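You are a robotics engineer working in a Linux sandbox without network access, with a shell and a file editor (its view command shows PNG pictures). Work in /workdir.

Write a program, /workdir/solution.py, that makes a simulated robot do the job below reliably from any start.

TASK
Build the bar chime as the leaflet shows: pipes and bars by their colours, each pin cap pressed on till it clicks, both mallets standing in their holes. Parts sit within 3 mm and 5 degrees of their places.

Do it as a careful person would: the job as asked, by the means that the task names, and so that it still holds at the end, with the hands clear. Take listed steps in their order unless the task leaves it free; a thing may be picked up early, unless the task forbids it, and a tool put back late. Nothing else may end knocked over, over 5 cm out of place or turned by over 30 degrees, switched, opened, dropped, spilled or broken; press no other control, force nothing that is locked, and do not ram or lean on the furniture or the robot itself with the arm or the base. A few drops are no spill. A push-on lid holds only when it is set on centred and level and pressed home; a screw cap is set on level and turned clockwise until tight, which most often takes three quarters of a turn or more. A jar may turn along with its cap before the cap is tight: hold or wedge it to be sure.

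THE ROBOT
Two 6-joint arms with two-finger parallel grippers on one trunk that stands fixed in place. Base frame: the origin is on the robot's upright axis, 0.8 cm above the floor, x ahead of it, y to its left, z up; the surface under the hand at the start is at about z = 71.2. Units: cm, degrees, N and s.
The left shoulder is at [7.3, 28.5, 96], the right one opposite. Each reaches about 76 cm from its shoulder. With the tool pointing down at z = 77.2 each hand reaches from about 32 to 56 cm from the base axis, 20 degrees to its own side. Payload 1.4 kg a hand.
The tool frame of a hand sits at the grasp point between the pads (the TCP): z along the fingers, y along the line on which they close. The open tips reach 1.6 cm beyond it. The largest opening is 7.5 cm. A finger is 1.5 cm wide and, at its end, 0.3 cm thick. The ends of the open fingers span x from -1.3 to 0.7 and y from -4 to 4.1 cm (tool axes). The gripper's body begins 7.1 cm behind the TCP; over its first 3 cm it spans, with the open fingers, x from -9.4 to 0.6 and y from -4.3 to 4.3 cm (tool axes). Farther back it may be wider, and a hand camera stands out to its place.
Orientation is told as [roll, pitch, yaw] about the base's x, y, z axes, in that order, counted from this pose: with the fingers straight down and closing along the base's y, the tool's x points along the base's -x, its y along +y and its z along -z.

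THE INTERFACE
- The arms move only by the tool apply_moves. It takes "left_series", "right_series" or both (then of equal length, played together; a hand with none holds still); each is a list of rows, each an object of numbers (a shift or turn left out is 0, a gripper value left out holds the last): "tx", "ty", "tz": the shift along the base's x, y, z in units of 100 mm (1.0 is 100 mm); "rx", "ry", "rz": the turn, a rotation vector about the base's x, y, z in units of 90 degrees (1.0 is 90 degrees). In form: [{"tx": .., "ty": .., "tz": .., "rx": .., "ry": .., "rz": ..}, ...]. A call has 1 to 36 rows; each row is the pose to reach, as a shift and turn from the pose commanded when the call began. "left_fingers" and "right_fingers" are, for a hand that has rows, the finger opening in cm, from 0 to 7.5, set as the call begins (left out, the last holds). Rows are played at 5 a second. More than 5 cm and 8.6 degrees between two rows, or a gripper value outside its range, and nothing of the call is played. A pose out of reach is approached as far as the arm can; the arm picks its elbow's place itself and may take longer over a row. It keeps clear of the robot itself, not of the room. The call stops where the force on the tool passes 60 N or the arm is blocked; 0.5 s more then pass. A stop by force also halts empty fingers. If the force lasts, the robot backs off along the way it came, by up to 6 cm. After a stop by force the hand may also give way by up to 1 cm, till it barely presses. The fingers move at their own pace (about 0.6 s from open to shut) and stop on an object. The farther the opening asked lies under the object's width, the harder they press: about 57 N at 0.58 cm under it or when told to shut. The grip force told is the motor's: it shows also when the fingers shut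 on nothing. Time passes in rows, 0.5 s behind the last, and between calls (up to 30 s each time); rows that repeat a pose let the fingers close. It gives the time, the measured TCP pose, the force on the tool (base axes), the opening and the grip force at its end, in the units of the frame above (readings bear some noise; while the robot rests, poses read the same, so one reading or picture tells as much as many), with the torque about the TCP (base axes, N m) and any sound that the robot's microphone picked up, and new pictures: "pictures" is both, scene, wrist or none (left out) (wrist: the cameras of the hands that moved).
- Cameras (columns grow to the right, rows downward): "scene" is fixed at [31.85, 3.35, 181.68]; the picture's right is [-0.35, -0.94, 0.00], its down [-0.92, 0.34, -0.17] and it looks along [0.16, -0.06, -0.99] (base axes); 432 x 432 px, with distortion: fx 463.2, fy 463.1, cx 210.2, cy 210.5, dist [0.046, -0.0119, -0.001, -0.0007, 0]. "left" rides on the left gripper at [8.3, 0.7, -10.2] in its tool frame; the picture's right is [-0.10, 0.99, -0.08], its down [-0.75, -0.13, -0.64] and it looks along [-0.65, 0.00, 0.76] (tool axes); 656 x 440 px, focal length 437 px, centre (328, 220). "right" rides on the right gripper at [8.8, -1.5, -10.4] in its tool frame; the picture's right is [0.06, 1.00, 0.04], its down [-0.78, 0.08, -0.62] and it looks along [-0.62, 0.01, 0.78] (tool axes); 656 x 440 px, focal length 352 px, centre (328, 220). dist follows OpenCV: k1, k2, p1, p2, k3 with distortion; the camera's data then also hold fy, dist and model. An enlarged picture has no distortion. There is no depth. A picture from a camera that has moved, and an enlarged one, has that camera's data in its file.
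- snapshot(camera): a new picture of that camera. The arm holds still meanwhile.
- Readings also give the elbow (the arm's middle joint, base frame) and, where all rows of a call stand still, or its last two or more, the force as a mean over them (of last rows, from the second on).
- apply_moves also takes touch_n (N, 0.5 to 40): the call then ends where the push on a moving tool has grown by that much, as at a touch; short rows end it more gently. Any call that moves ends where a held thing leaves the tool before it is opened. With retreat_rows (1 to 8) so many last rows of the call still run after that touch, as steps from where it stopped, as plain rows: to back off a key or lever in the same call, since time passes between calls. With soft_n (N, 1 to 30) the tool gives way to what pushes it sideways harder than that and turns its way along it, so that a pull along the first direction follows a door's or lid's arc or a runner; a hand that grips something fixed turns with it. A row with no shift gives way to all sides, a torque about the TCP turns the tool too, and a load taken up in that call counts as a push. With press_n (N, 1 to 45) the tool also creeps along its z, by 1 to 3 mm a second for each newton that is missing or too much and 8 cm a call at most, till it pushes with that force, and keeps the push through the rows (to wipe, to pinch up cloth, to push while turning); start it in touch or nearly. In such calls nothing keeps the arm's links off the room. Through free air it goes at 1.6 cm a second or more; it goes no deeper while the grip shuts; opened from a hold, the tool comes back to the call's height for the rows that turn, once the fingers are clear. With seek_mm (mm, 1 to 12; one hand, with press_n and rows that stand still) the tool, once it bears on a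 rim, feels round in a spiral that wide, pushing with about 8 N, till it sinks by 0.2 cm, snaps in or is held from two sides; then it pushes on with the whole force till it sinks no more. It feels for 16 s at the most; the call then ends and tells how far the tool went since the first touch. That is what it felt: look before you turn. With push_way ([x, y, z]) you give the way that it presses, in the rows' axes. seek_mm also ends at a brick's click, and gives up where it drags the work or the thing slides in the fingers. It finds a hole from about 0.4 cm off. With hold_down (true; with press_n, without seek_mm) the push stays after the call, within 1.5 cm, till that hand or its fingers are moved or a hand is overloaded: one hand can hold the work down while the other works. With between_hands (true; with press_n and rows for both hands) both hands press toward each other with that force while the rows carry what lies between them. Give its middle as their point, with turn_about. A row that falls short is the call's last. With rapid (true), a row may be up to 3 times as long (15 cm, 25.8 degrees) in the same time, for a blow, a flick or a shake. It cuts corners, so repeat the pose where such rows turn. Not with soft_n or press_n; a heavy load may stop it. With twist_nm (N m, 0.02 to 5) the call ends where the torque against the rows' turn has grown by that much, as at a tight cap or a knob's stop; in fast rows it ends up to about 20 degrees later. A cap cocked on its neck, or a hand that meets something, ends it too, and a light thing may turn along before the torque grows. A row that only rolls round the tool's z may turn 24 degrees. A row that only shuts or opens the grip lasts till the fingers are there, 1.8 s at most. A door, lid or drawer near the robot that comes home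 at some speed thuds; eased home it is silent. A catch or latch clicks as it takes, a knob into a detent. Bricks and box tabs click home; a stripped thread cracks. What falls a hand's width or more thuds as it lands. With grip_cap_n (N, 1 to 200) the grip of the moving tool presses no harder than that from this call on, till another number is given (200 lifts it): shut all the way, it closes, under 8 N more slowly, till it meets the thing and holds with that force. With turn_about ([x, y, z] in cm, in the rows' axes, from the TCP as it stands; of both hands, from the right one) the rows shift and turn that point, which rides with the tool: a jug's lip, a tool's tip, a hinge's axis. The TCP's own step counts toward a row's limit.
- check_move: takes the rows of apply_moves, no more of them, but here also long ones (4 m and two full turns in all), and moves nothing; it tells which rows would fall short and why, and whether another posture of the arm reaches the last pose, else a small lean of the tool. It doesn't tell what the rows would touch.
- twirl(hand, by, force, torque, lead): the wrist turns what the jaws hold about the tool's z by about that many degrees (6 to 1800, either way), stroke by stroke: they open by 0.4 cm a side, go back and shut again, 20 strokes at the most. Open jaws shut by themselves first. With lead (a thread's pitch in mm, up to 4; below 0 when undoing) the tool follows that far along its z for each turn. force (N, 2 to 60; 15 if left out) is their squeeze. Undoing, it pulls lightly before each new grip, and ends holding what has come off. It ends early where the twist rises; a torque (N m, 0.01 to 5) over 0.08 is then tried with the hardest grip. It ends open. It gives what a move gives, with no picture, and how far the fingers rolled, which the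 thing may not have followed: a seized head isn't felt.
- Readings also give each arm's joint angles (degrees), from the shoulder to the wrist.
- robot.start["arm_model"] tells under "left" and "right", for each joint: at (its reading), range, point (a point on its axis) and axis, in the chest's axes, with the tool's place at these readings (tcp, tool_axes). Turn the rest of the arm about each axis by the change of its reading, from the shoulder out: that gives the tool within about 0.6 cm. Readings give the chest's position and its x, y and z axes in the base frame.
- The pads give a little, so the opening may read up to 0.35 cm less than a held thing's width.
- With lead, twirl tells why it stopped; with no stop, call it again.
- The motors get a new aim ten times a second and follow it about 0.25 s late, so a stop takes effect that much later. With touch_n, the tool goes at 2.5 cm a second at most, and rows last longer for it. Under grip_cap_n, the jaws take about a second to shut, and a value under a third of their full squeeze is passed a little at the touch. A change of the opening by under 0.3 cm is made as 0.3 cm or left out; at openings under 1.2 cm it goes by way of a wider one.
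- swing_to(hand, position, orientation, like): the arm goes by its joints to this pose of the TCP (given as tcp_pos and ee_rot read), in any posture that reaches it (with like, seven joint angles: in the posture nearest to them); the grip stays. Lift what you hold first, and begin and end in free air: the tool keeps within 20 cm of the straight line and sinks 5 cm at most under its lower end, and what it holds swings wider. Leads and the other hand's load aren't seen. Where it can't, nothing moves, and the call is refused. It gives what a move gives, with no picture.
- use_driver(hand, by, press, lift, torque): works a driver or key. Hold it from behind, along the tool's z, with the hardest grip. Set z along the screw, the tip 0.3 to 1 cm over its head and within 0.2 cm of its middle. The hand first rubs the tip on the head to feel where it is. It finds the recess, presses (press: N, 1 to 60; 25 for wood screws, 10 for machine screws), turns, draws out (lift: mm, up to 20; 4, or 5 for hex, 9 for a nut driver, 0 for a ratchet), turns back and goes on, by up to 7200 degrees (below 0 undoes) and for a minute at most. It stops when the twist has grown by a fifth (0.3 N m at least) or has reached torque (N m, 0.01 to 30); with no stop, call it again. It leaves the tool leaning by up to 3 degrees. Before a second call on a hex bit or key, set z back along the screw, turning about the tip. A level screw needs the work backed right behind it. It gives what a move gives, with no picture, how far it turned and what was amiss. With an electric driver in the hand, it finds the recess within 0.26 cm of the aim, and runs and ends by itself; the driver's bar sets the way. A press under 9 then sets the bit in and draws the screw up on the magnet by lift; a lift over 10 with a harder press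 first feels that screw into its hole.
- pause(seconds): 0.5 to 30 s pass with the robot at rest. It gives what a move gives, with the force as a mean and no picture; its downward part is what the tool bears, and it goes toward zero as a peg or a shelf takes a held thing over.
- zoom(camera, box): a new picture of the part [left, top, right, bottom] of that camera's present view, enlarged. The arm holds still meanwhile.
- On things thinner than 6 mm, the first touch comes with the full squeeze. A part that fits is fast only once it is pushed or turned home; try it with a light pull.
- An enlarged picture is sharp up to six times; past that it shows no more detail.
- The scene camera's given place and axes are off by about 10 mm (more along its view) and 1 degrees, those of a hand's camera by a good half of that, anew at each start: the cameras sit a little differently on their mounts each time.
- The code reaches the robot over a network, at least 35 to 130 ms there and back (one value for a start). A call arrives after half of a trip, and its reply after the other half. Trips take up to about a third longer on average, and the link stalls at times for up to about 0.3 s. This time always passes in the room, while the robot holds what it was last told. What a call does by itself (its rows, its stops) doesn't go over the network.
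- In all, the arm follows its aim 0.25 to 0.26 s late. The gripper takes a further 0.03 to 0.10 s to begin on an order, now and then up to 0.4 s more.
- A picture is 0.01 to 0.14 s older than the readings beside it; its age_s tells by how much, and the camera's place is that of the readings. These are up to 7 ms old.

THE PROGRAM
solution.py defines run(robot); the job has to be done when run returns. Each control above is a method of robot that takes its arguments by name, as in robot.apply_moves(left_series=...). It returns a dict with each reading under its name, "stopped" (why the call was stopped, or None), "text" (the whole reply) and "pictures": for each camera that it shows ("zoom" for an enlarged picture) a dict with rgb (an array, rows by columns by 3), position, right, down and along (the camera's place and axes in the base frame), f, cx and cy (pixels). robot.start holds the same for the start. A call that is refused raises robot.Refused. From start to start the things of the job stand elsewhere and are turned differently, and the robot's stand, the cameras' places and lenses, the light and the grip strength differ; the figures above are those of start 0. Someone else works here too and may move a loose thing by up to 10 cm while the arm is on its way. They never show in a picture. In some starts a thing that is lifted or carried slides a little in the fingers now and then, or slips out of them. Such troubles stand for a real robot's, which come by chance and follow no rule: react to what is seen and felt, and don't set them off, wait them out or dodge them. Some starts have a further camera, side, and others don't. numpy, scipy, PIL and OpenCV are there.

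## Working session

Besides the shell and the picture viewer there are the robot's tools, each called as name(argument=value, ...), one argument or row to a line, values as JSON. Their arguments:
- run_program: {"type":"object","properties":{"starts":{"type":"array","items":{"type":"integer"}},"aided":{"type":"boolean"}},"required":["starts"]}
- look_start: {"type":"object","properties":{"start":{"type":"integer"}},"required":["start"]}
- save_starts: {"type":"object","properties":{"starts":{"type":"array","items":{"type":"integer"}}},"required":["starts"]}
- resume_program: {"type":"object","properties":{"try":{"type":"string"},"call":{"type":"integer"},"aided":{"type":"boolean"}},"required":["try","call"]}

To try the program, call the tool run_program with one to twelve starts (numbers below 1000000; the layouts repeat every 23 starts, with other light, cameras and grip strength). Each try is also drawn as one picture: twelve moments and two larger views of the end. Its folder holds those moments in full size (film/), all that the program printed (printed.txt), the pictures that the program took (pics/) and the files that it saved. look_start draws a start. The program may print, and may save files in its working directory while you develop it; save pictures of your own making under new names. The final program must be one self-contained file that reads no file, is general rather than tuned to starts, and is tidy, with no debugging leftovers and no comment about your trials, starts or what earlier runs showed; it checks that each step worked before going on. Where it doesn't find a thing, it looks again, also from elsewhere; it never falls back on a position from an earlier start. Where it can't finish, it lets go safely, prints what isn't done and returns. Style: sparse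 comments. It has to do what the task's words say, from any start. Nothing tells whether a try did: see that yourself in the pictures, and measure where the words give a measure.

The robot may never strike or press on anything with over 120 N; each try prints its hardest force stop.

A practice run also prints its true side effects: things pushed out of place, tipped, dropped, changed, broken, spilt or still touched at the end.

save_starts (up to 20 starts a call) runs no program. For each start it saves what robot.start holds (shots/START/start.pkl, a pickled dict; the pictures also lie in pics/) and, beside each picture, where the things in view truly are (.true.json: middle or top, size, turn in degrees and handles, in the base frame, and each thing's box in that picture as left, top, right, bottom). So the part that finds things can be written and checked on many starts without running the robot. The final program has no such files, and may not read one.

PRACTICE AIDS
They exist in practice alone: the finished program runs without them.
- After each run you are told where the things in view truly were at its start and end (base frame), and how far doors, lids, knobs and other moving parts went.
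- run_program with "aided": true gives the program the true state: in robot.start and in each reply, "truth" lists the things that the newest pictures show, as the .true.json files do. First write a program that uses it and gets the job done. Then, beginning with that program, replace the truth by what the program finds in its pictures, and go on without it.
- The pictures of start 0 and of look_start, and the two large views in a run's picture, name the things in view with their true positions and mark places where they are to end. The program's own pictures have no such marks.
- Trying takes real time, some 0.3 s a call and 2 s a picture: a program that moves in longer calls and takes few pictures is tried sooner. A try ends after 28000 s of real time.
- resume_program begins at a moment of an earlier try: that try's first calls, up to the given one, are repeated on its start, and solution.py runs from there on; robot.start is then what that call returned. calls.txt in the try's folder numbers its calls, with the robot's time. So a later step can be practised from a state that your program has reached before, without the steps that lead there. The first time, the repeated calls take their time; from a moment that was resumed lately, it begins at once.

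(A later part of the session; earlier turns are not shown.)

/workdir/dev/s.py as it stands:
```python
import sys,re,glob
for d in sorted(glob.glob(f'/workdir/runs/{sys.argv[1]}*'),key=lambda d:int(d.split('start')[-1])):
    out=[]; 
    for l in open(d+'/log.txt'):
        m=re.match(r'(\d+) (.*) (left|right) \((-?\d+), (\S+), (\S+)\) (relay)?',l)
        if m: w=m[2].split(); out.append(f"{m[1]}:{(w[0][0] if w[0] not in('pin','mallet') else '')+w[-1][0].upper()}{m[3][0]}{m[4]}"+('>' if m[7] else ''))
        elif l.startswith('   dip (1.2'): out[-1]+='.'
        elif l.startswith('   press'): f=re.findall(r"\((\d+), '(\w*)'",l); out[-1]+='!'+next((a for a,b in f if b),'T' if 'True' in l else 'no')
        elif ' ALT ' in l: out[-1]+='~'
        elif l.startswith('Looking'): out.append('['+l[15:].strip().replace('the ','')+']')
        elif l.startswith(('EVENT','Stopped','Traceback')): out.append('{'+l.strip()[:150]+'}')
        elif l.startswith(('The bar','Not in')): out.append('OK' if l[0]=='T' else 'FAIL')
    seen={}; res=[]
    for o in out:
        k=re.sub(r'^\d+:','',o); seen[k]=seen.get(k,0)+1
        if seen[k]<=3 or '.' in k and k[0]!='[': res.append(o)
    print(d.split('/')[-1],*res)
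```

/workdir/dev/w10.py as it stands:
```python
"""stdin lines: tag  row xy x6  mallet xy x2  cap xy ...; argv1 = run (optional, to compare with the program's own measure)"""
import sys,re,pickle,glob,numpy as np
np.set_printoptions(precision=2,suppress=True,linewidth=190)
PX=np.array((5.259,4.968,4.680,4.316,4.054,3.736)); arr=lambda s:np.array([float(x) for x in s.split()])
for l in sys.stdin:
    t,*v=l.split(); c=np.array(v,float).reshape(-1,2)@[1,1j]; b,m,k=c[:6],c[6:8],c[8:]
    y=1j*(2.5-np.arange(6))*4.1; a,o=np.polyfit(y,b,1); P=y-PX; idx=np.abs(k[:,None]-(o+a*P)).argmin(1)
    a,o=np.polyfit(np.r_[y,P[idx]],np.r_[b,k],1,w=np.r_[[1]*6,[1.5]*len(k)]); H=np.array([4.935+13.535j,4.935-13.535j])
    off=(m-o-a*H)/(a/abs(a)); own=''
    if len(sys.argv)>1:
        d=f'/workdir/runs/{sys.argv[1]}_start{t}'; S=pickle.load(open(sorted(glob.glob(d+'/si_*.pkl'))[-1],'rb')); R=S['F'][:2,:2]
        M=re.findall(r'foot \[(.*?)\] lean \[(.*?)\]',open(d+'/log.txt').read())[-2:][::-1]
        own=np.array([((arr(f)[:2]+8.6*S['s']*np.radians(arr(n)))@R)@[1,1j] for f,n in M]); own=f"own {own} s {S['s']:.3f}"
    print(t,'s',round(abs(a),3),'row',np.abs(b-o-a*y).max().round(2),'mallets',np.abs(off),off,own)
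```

```bash
cd /workdir; python dev/s.py 045; cd dev; python w10.py 045 <<'E'
144 42.3 37.3 44.6 33.8 46.9 30.3 49.3 26.8 51.6 23.3 53.9 19.8 44.7 42.8 60.1 19.8 37.9 34.3 40.4 31.0
63 49.1 22.5 50.2 18.7 51.1 14.7 52.1 10.9 53.1 6.9 54.0 3.0 53.1 26.7 59.5 1.1 44.2 21.3 46.7 13.6 45.5 17.4
126 46.4 26.3 48.4 22.9 50.5 19.6 52.4 15.9 54.5 12.6 56.5 9.0 48.9 31.6 62.2 8.8 41.9 23.7 44.2 20.4
116 55.6 18.4 55.6 14.0 55.5 9.9 55.6 5.7 55.5 1.4 55.5 -2.9 60.7 21.8 60.9 -6.2 50.5 14.1 50.2 18.3
146 53.4 17.0 53.7 12.8 54.1 8.5 54.3 4.2 54.7 0.0 54.9 -4.2 58.3 20.8 60.3 -7.3 48.6 12.4 48.0 16.7
E
```

```text
045_start63 61:rPl25. 83:oPl39. 105:yPr45. 128:gPl39. 151:bPr39. 174:pPr32. 209:rBl10. 231:oBl10. 253:yBl10. 275:gBl18. 297:bBr32. 320:pBr32. 355:Cl0.!24 376:Cl18.!24 398:Cl0.!24 420:Cr32 [pin cap is not where it was.] 436:Cr32.!24 460:Cr32.!24 481:Cr25.!24 515:Ml50..~ 584:Mr50.. OK
045_start116 61:rPl45. 83:oPr52. 106:yPr60. 128:gPr39. 150:bPr39. 172:pPr32. 208:rBl18. 230:oBl18. 252:yBl18. 274:gBl25. 296:bBr32. 319:pBr32. 355:Cl10.!24 376:Cl10.!24 397:Cl18.!24 419:Cr32.!24 444:Cr25.!24 465:Cr25.!24 500:Ml60. 553:Mr50.. OK
045_start126 58:rPl39. 80:oPl60. 102:yPr52. 125:gPl25. 148:bPr45. 174:pPr45. 207:rBl0. 231:oBl-12> 247:oBl0. 269:yBl10. 291:gBl-25. 317:bBl25. 340:pBl32. 374:Cl10.!24 395:Cl25.!24 416:Cr39.!24 438:Cr39.!24 459:Cr39.!24 480:Cr39.!24 512:Ml50. 575:Mr60... OK
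045_start144 [left hand doesn't see frame.] 86:rPl10. 108:oPl39. 130:yPl10. 152:gPl39. 177:bPl52.~ 199:pPl18. 234:rBl0 {EVENT 244 ['stopped in row 7 (left hand): the held thing left the tool; the commanded pose is now the measured one']} [left arm: stopped in row 7 (left hand): held thing left tool; commanded pose is now measured one.] 258:rBl10. 305:oBl10. 327:yBl0. 351:gBl0. 375:bBl10. 398:pBl18. 433:Cl0.!24 454:Cl0.!24 476:Cl10.!24 497:Cl25.!24 519:Cl39.!24 541:Cr45.!24 576:Ml40. 629:Ml60. OK
045_start146 57:rPl39. 79:oPr52. 102:yPl39. 125:gPr39. 148:bPl32. 171:pPr32. 205:rBl18. 227:oBl18. 249:yBl18. 271:gBl25. 293:bBr32. 316:pBr32. 349:Cl0 352:Cr90 [pin cap is not in fingers.] 370:Cl0 373:Cr90~.~ [pin cap is not to be seen in fingers.] 411:Cl10.!24 432:Cl18 435:Cr90. {EVENT 455 ['head pan, tilt: [6.3, 59.9]', 'heard: snap', 'stops so far: 1', 'stopped in row 33 (right hand): the arm was blocked (hand on something ou}!24 458:Cl32.~!24 480:Cr32...!24 521:Cr25.!no~ [pin cap is not on its pin.] 562:Cr25..!24 591:Cr25 594:Cl140> 598:Cr32.!24 631:Ml70.~ 690:Mr50. OK
144 s 1.022 row 0.06 mallets [0.07 0.15] [-0.02-0.06j  0.12-0.09j] own [-0.03-0.01j  0.17-0.01j] s 1.021
63 s 0.979 row 0.1 mallets [0.1  0.03] [-0.04-0.1j  -0.01+0.03j] own [-0.07-0.08j -0.06-0.04j] s 0.978
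126 s 0.978 row 0.19 mallets [0.05 0.12] [ 0.04+0.03j -0.07+0.1j ] own [ 0.04+0.05j -0.09+0.11j] s 0.977
116 s 1.031 row 0.1 mallets [0.14 0.32] [-0.02+0.13j  0.32+0.04j] own [-0.09+0.07j  0.17+0.05j] s 1.036
146 s 1.041 row 0.08 mallets [0.04 0.01] [-0.04+0.j  0.01+0.j] own [-0.05-0.07j  0.11-0.01j] s 1.044
```

View /workdir/runs/045_start146/film.png

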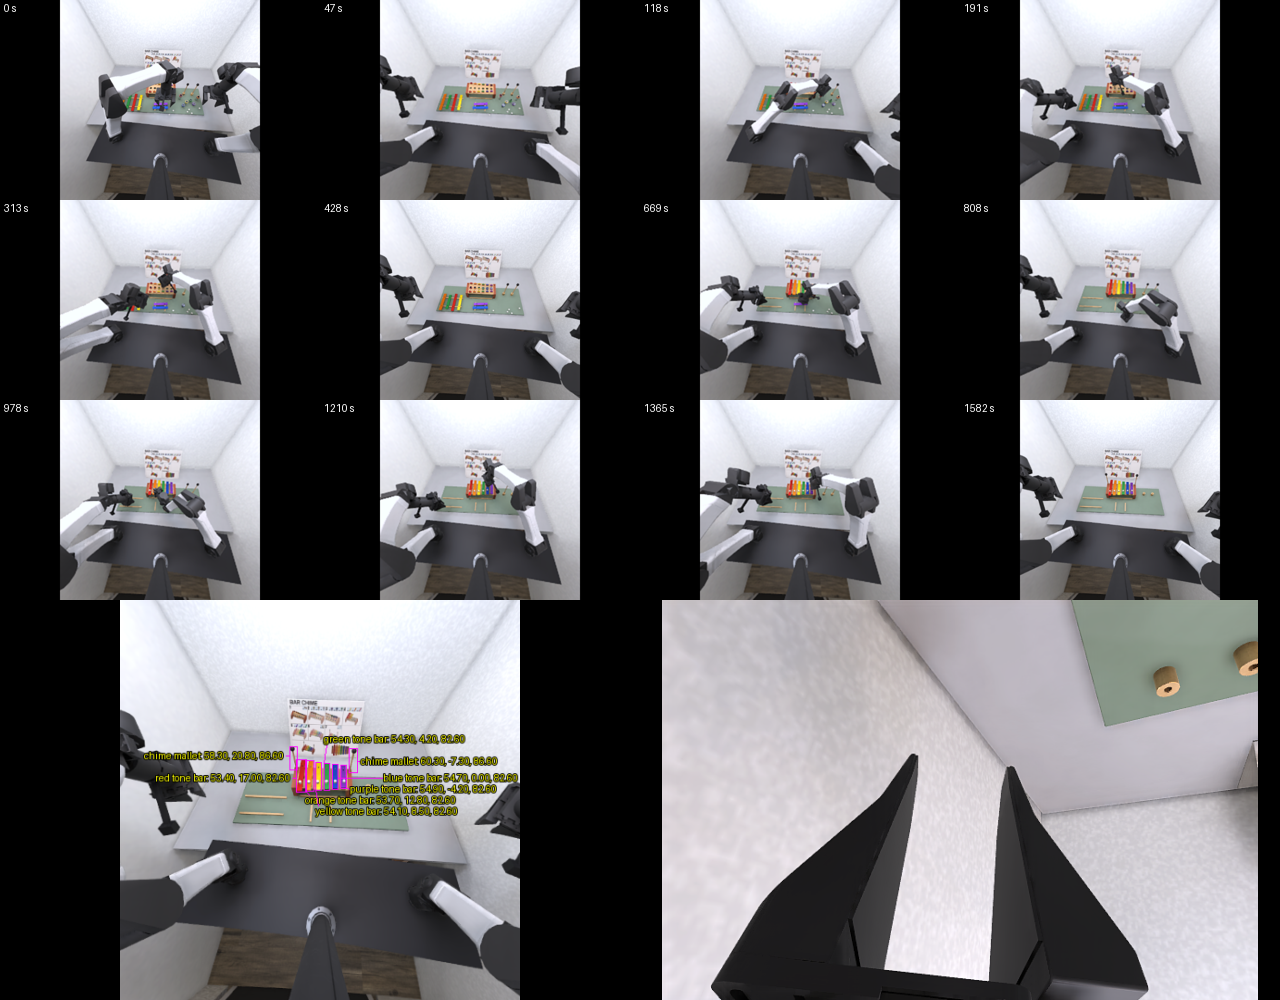

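```bash
cd /workdir; awk '/^500 /,0' runs/045_start116/log.txt | cut -c1-200
```

```text
500 mallet left (60, 0, 0.5)  1030.1
   dip (2.4, -0.15) [-0.04  0.08 -0.06] [-0.01  0.08  0.37]
   moved [-0.08 -0.   -0.02] width -0.21 hold [0.25 0.   0.13 0.   0.53 0.  ]
   dip (2.6, 1.5) [-0.16  0.11 -0.39] [-0.03  0.15  0.21]
   sight 514  [0.98, 0.99, 0.0, 0.77, 0.37] foot [0.4  0.39 1.94] lean [-0.6 -1.1] dhold [-0.1 -0.   0.1 -0.6 -0.2  1.1] lag [-0.03  0.14  0.2 ]
   dip (1.2, np.float64(-0.95)) [-0.04  0.13 -0.24] [0.06 0.09 0.38]
   sight 519  [0.98, 0.96, 0.0, 0.74, 0.69] foot [ 0.01 -0.01 -0.49] lean [-0.2  0. ] dhold [ 0.   0.  -0.  -0.   0.3 -0. ] lag [0.2  0.07 0.38]
   sight 523  [0.97, 0.98, 0.0, 0.74, 0.63] foot [ 0.05  0.02 -0.83] lean [-1.6  0.2] dhold [-0.  -0.   0.  -0.  -0.3 -0. ] lag [1.05 0.02 0.51]
   sight 527  [1.0, 0.95, 0.0, 0.77, 0.66] foot [-0.05 -0.   -2.75] lean [-0.4  0.1] dhold [ 0.   0.  -0.  -0.   0.1  0. ] lag [0.12 0.09 0.27]
   sight 536  [0.99, 0.92, 0.0, 0.73, 0.62] foot [-0.08  0.05 -3.01] lean [ 2.3 -0.1] dhold  lag [0.4  0.04 0.39]
   sight 546  [0.99, 0.97, 0.0, 0.79, 0.65] foot [-0.04  0.09 -2.93] lean [ 0.3 -0.2] dhold  lag [0.45 0.02 0.43]
   sight 553  [0.99, 0.98, 0.67, 0.47, 0.83, 0.86] foot [-0.05  0.09 -2.92] lean [-0.1 -0.1] dhold  lag [0.09 0.02 0.44]
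553 mallet right (50, 0, 0.5)  1131.8
   dip (2.4, -0.15) [-0.1  -0.06 -0.17] [0.02 0.03 0.27]
   moved [-0.17 -0.41 -0.33] width -0.16 hold [0.09 0.   0.03 0.   0.2  0.  ]
   dip (2.6, 1.5) [-0.12 -0.09 -0.19] [-0.21 -0.05 -0.34]
   sight 567  [1.0, 1.0, 0.81, 0.87, 0.86] foot [-0.1   0.4   1.53] lean [ 0.2 -0.8] dhold [-0.1 -0.   0.  -0.2 -0.4  0.4] lag [-0.22 -0.05 -0.32]
   dip (1.2, np.float64(-0.95)) [-0.02  0.   -0.16] [0.17 0.21 0.62]
   sight 572  [0.98, 1.0, 0.76, 0.62, 0.86, 0.87] foot [ 0.44  0.23 -0.03] lean [-0.8 -0.3] dhold [-0.  -0.   0.  -0.1 -0.1  0. ] lag [0.42 0.37 0.61]
   dip (2.6, 1.5) [-0.09 -0.07 -0.18] [-0.12 -0.05 -0.22]
   sight 577  [0.98, 1.0, 0.82, 0.89, 0.87] foot [-0.21 -0.05  1.55] lean [0.5 0.1] dhold [ 0.   0.  -0.   0.   0.3  0.1] lag [-0.13 -0.05 -0.21]
   dip (1.2, np.float64(-0.95)) [-0.11 -0.15 -0.27] [ 0.04 -0.08  0.25]
   sight 582  [1.0, 0.98, 0.72, 0.62, 0.81, 0.87] foot [ 0.16 -0.2  -0.48] lean [-0.4  0.4] dhold [-0.  -0.   0.   0.1 -0.2 -0. ] lag [ 0.1  -0.09  0.25]
   sight 586  [1.0, 0.97, 0.7, 0.56, 0.87, 0.87] foot [ 0.13 -0.19 -1.02] lean [-1.6 -0.1] dhold [ 0.  -0.  -0.   0.  -0.1  0.1] lag [0.94 0.21 0.19]
   sight 590  [1.0, 0.97, 0.67, 0.72, 0.86, 0.87] foot [ 0.12 -0.2  -2.69] lean [-0.5  0.3] dhold [ 0.   0.  -0.   0.   0.3  0. ] lag [ 0.07 -0.17  0.08]
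   sight 599  [1.0, 0.9, 0.53, 0.71, 0.86, 0.85] foot [ 0.   -0.1  -3.02] lean [-0.2  2.6] dhold  lag [0.1  0.03 0.06]
   sight 609  [0.99, 0.95, 0.61, 0.7, 0.83, 0.85] foot [-0.05 -0.08 -3.02] lean [3.1 2.2] dhold  lag [0.22 0.15 0.37]
   sight 619  [1.0, 0.97, 0.58, 0.7, 0.85, 0.85] foot [ 0.06 -0.05 -2.95] lean [-2.1 -0.8] dhold  lag [0.13 0.07 0.34]
   sight 629  [1.0, 0.94, 0.55, 0.73, 0.85, 0.86] foot [ 0.03 -0.08 -3.03] lean [-1.4  2. ] dhold  lag [0.12 0.1  0.2 ]
   sight 639  [0.99, 0.93, 0.57, 0.67, 0.86, 0.86] foot [-0.1  -0.05 -2.98] lean [3.1 0.2] dhold  lag [0.49 0.46 0.55]
   sight 649  [0.99, 0.95, 0.7, 0.7, 0.86, 0.86] foot [-0.06 -0.11 -3.  ] lean [3.6 3.3] dhold  lag [0.58 0.28 0.57]
   sight 659  [1.0, 0.97, 0.59, 0.73, 0.84, 0.85] foot [ 0.06 -0.01 -3.06] lean [-3.  -0.7] dhold  lag [0.03 0.16 0.25]
   sight 669  [1.0, 0.94, 0.65, 0.66, 0.86, 0.86] foot [-0.06 -0.1  -2.93] lean [3.5 3.1] dhold  lag [0.01 0.06 0.1 ]
   sight 679  [1.0, 0.98, 0.64, 0.68, 0.86, 0.86] foot [ 0.11 -0.03 -2.95] lean [-3.1 -1.4] dhold  lag [0.12 0.27 0.37]
   sight 689  [1.0, 0.94, 0.58, 0.73, 0.82, 0.87] foot [-0.02 -0.04 -2.95] lean [1.1 0.7] dhold  lag [-0.04  0.01  0.13]
   sight 696  [0.99, 1.0, 0.78, 0.79, 0.72, 0.7] foot [ 0.   -0.08 -2.95] lean [1.1 0.8] dhold  lag [0.15 0.   0.23]
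   sight 702  [0.99, 0.98, 0.66, 0.53, 0.81, 0.84] foot [-0.07  0.09 -2.93] lean [-0.1 -0.1] dhold  lag [-0.2   0.12 -0.03]
The bar chime is built.
calls 705 real 2198 cpu 194 MB 334
```

```bash
cd /workdir; awk '/^SURVEY 349/,/^631 /' runs/045_start146/log.txt | grep -v "   dip" | cut -c1-260
```

```text
SURVEY 349 pinc -21,-13,-7.2; pinc -19,-29,-7.2; pinc -22,-27,-7.2; pinc -17,-39,-7.2; pinc -23,-31,-7.2; pinc -25,-9,-8.6; malm -1,-25,8.7; malm -1,-34,8.7
kept 349 call 349
349 pin cap left (0, 0, 1.15)  711.4
352 pin cap right (90, 0, 1.4)  715.7
Looking again: the pin cap is not in the fingers.
SURVEY 370 pinc -19,-29,-7.2; pinc -22,-27,-7.2; pinc -21,-13,-7.2; pinc -23,-31,-7.2; pinc -17,-39,-7.2; pinc -25,-10,-8.6; malm -1,-25,8.7; malm -1,-34,8.7
kept 370 call 370
370 pin cap left (0, 0, 1.15)  741.5
373 pin cap right (90, 0, 1.15)  767.3
   moved [-0.03  0.8  -0.21] width -0.14 hold [-0.02  0.    0.09  0.   -0.01 -0.  ]
   sight 387 ALT [0.74, 0.94, 0.62, 0.68] foot [-0.28  0.09  1.89] lean [-0.7  0.7] dhold [ 0.1  0.  -0.1  0.  -1.  -1.1] lag [-0.04  0.03  0.43]
   sight 391  [0.0, 0.82, 0.57, 0.63] foot [ 0.12  0.02 -0.16] lean [-1.6 -1.1] dhold [-0.   0.   0.  -0.7 -0.7 -0.3] lag [0.06 0.13 0.96]
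   sight 394 ALT [0.0, 0.29, 0.49, 0.58] foot [ 1.28  0.26 -1.22] lean [-1.2 -2. ] dhold [ 0.7  0.1  1.  -0.6  0.5  0.7] lag [0.09 0.35 1.1 ]
Looking again: the pin cap is not to be seen in the fingers.
SURVEY 411 pinc -19,-29,-7.2; pinc -22,-27,-7.2; pinc -21,-13,-7.2; pinc -23,-31,-7.2; pinc -17,-39,-7.2; pinc -20,-20,-7.2; malm -1,-25,8.7; malm -1,-34,8.7
kept 411 call 411
411 pin cap left (10, 0, 1.15)  854.9
   moved [-0.04 -0.1   0.41] width -0.14 hold [ 0.21  0.   -0.07  0.    0.13  0.  ]
   sight 424  [0.87, 0.95, 0.87, 0.79] foot [ 0.28 -0.13  1.69] lean [ 0.8 -0.7] dhold [-0.1 -0.   0.1 -0.1  1.4  0. ] lag [0.12 0.   0.24]
   sight 428  [0.9, 0.95, 0.78, 0.79] foot [-0.05 -0.02 -0.76] lean [-0.7  0. ] dhold [ 0.   0.  -0.  -0.2 -0.4  0.1] lag [ 0.13 -0.04  0.33]
   press l 11 [(24, 'snap', '')] True
432 pin cap left (18, 0, 1.15)  927.8
435 pin cap right (90, 0, 1.15)  904.4
   moved [-0.22  0.29 -0.31] width -0.14 hold [ 0.12  0.    0.08  0.    0.34 -0.  ]
   sight 449  [0.85, 0.84, 0.61, 0.64] foot [-0.31  0.01  1.59] lean [-0.8  1.6] dhold [-0.1  0.  -0.1  0.3 -0.1 -1.4] lag [-0.03 -0.04  0.02]
   sight 453  [0.41, 0.82, 0.64, 0.7] foot [-0.09  0.02 -0.45] lean [-2.8  0.4] dhold [-0.1  0.1  0.1  0.2 -1.5 -2.1] lag [-0.04  0.07  0.55]
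EVENT 455 ['head pan, tilt: [6.3, 59.9]', 'heard: snap', 'stops so far: 1', 'stopped in row 33 (right hand): the arm was blocked (hand on something outside); the commanded pose is now the measured one']
   press r 90 [(24, 'snap', 'stopped in row 33 (right hand): the arm was blocked (hand on something outside); the commanded pose is now the measured one'), (24, '', '')] True
458 pin cap left (32, 0, 1.15)  965.9
   moved [-0.29 -0.38  0.46] width -0.14 hold [ 0.02  0.    0.01  0.    0.04 -0.  ]
   sight 472  [0.73, 0.19, 0.72, 0.6] foot [0.66 0.4  1.95] lean [1.  0.5] dhold [ 0.1 -0.  -0.3 -0.1  1.  -1.6] lag [0.09 0.16 0.24]
   sight 476 ALT [0.93, 0.94, 0.66, 0.68] foot [ 0.05 -0.   -0.92] lean [ 0.1 -0.7] dhold [-0.2  0.   0.4 -1.5 -0.1 -0.8] lag [-0.12  0.22  0.33]
   press l 33 [(24, 'snap', '')] True
480 pin cap right (32, 0, 1.15)  1026.8
   moved [-0.37 -0.21  0.03] width -0.12 hold [ 0.08  0.   -0.08  0.    0.31 -0.  ]
   sight 494  [0.85, 0.22, 0.45, 0.74] foot [0.51 0.3  1.97] lean [0.6 0.8] dhold [-0.  -0.  -0.1  0.4  1.5 -0.1] lag [-0.02  0.04  0.27]
   sight 498  [0.78, 0.12, 0.39, 0.7] foot [-0.15 -0.19  0.72] lean [-0.7 -1.9] dhold [-0.   0.   0.1 -0.5 -0.  -0.2] lag [0.31 0.19 1.27]
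   sight 501  [0.77, 0.0, 0.54, 0.77] foot [0.46 0.25 0.22] lean [-3.  -1.9] dhold [ 0.   0.  -0.  -0.3 -0.3  0.2] lag [0.88 0.66 1.71]
   sight 505  [0.81, 0.33, 0.65, 0.76] foot [ 0.07 -0.02  1.83] lean [0.4 0.3] dhold [ 0.1 -0.  -0.1  1.   0.6 -0.7] lag [-0.03  0.09  0.47]
   sight 509  [0.83, 0.07, 0.38, 0.68] foot [-0.49 -0.28 -0.52] lean [-1.5 -1.5] dhold [-0.1  0.   0.1 -0.9 -1.5  0.7] lag [-0.02 -0.11  0.44]
   sight 513  [0.91, 0.7, 0.73, 0.79] foot [0.15 0.01 1.5 ] lean [ 0. -1.] dhold [-0.  -0.   0.1 -0.   1.1  0.1] lag [0.01 0.05 0.31]
   sight 517  [0.81, 0.24, 0.47, 0.73] foot [-0.41 -0.21 -0.62] lean [-2.2  0.3] dhold [ 0.1  0.  -0.1  0.2 -0.6 -1.1] lag [0.05 0.06 0.38]
   press r 34 [(24, 'snap', '')] True
521 pin cap right (25, 0, 1.15)  1151.9
   moved [-0.4  -0.27  0.14] width -0.13 hold [ 0.03  0.   -0.02  0.    0.05  0.  ]
   sight 534  [0.56, 0.41, 0.72, 0.77] foot [0.46 0.25 2.13] lean [0.6 1.2] dhold [ 0.2 -0.  -0.3  0.4  1.3 -0.8] lag [0.06 0.06 0.29]
   sight 538  [0.82, 0.07, 0.36, 0.83] foot [-0.12  0.08  0.23] lean [-1.5 -1.4] dhold [-0.3  0.   0.4 -0.6  1.2  0.4] lag [0.26 0.17 1.55]
   sight 541  [0.81, 0.3, 0.36, 0.85] foot [ 0.31  0.28 -0.94] lean [-4. -4.] dhold [-0.1 -0.   0.1 -0.1 -1.8  0. ] lag [0.98 0.64 0.89]
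   press r 27 [(24, '', '')] False
   sight 551 ALT [0.92, 0.99, 0.68, 0.82] foot [ 0.87  0.35 -1.03] lean [1.  0.4] dhold  lag [-0.22  0.   -0.14]
Looking again: the pin cap is not on its pin.
SURVEY 562 pinc -17,-39,-7.2; pinc -3,-6,3.3; malm -0,-25,8.7; malm -0,-34,8.7
kept 562 call 562
562 pin cap right (25, 0, 1.15)  1225.4
   moved [-0.25  0.15  0.06] width -0.13 hold [ 0.13  0.    0.02  0.    0.3  -0.  ]
   sight 575  [0.82, 0.97, 0.71, 0.76] foot [0.37 0.27 1.96] lean [1.4 0.2] dhold [-0.1 -0.   0.1 -0.1  1.8 -0. ] lag [0.09 0.03 0.38]
   sight 579  [0.78, 0.89, 0.71, 0.8] foot [0.35 0.41 0.29] lean [-2.2 -1.4] dhold [ 0.   0.  -0.   0.2 -0.4 -0.1] lag [0.54 0.43 1.32]
   sight 583  [0.85, 0.97, 0.71, 0.81] foot [-0.16 -0.17  1.59] lean [-0.1  0.2] dhold [-0.   0.  -0.   0.2  0.2 -0.1] lag [-0.1   0.06  0.24]
   sight 587  [0.73, 1.0, 0.73, 0.8] foot [-0.04  0.04 -0.35] lean [-0.8 -0.4] dhold [ 0.  -0.   0.  -0.3  0.   0.2] lag [0.14 0.02 0.66]
   press r 27 [(24, 'snap', '')] True
591 pin cap right (25, 0, 1.15)  1295.9
594 pin cap left (140, 0, 1.4) relay 1253.2
598 pin cap right (32, 0, 1.15)  1319.2
   moved [-0.41 -0.15 -0.24] width -0.05 hold [0.27 0.   0.22 0.   0.29 0.  ]
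   sight 612  [0.9, 1.0, 0.76, 0.78] foot [0.28 0.19 1.9 ] lean [1.5 0.6] dhold [-0.1 -0.   0.2 -0.1  2.   0.1] lag [ 0.   -0.01  0.35]
   sight 616  [0.88, 1.0, 0.72, 0.84] foot [-0.02 -0.03 -0.79] lean [0.1 0. ] dhold [ 0. -0. -0. -0.  0.  0.] lag [0.09 0.13 0.4 ]
   press r 34 [(24, 'snap', '')] True
SURVEY 631 malm -0,-25,8.7; malm -0,-34,8.7
kept 631 call 631
631 mallet left (70, 0, 0.5)  1382.1
```

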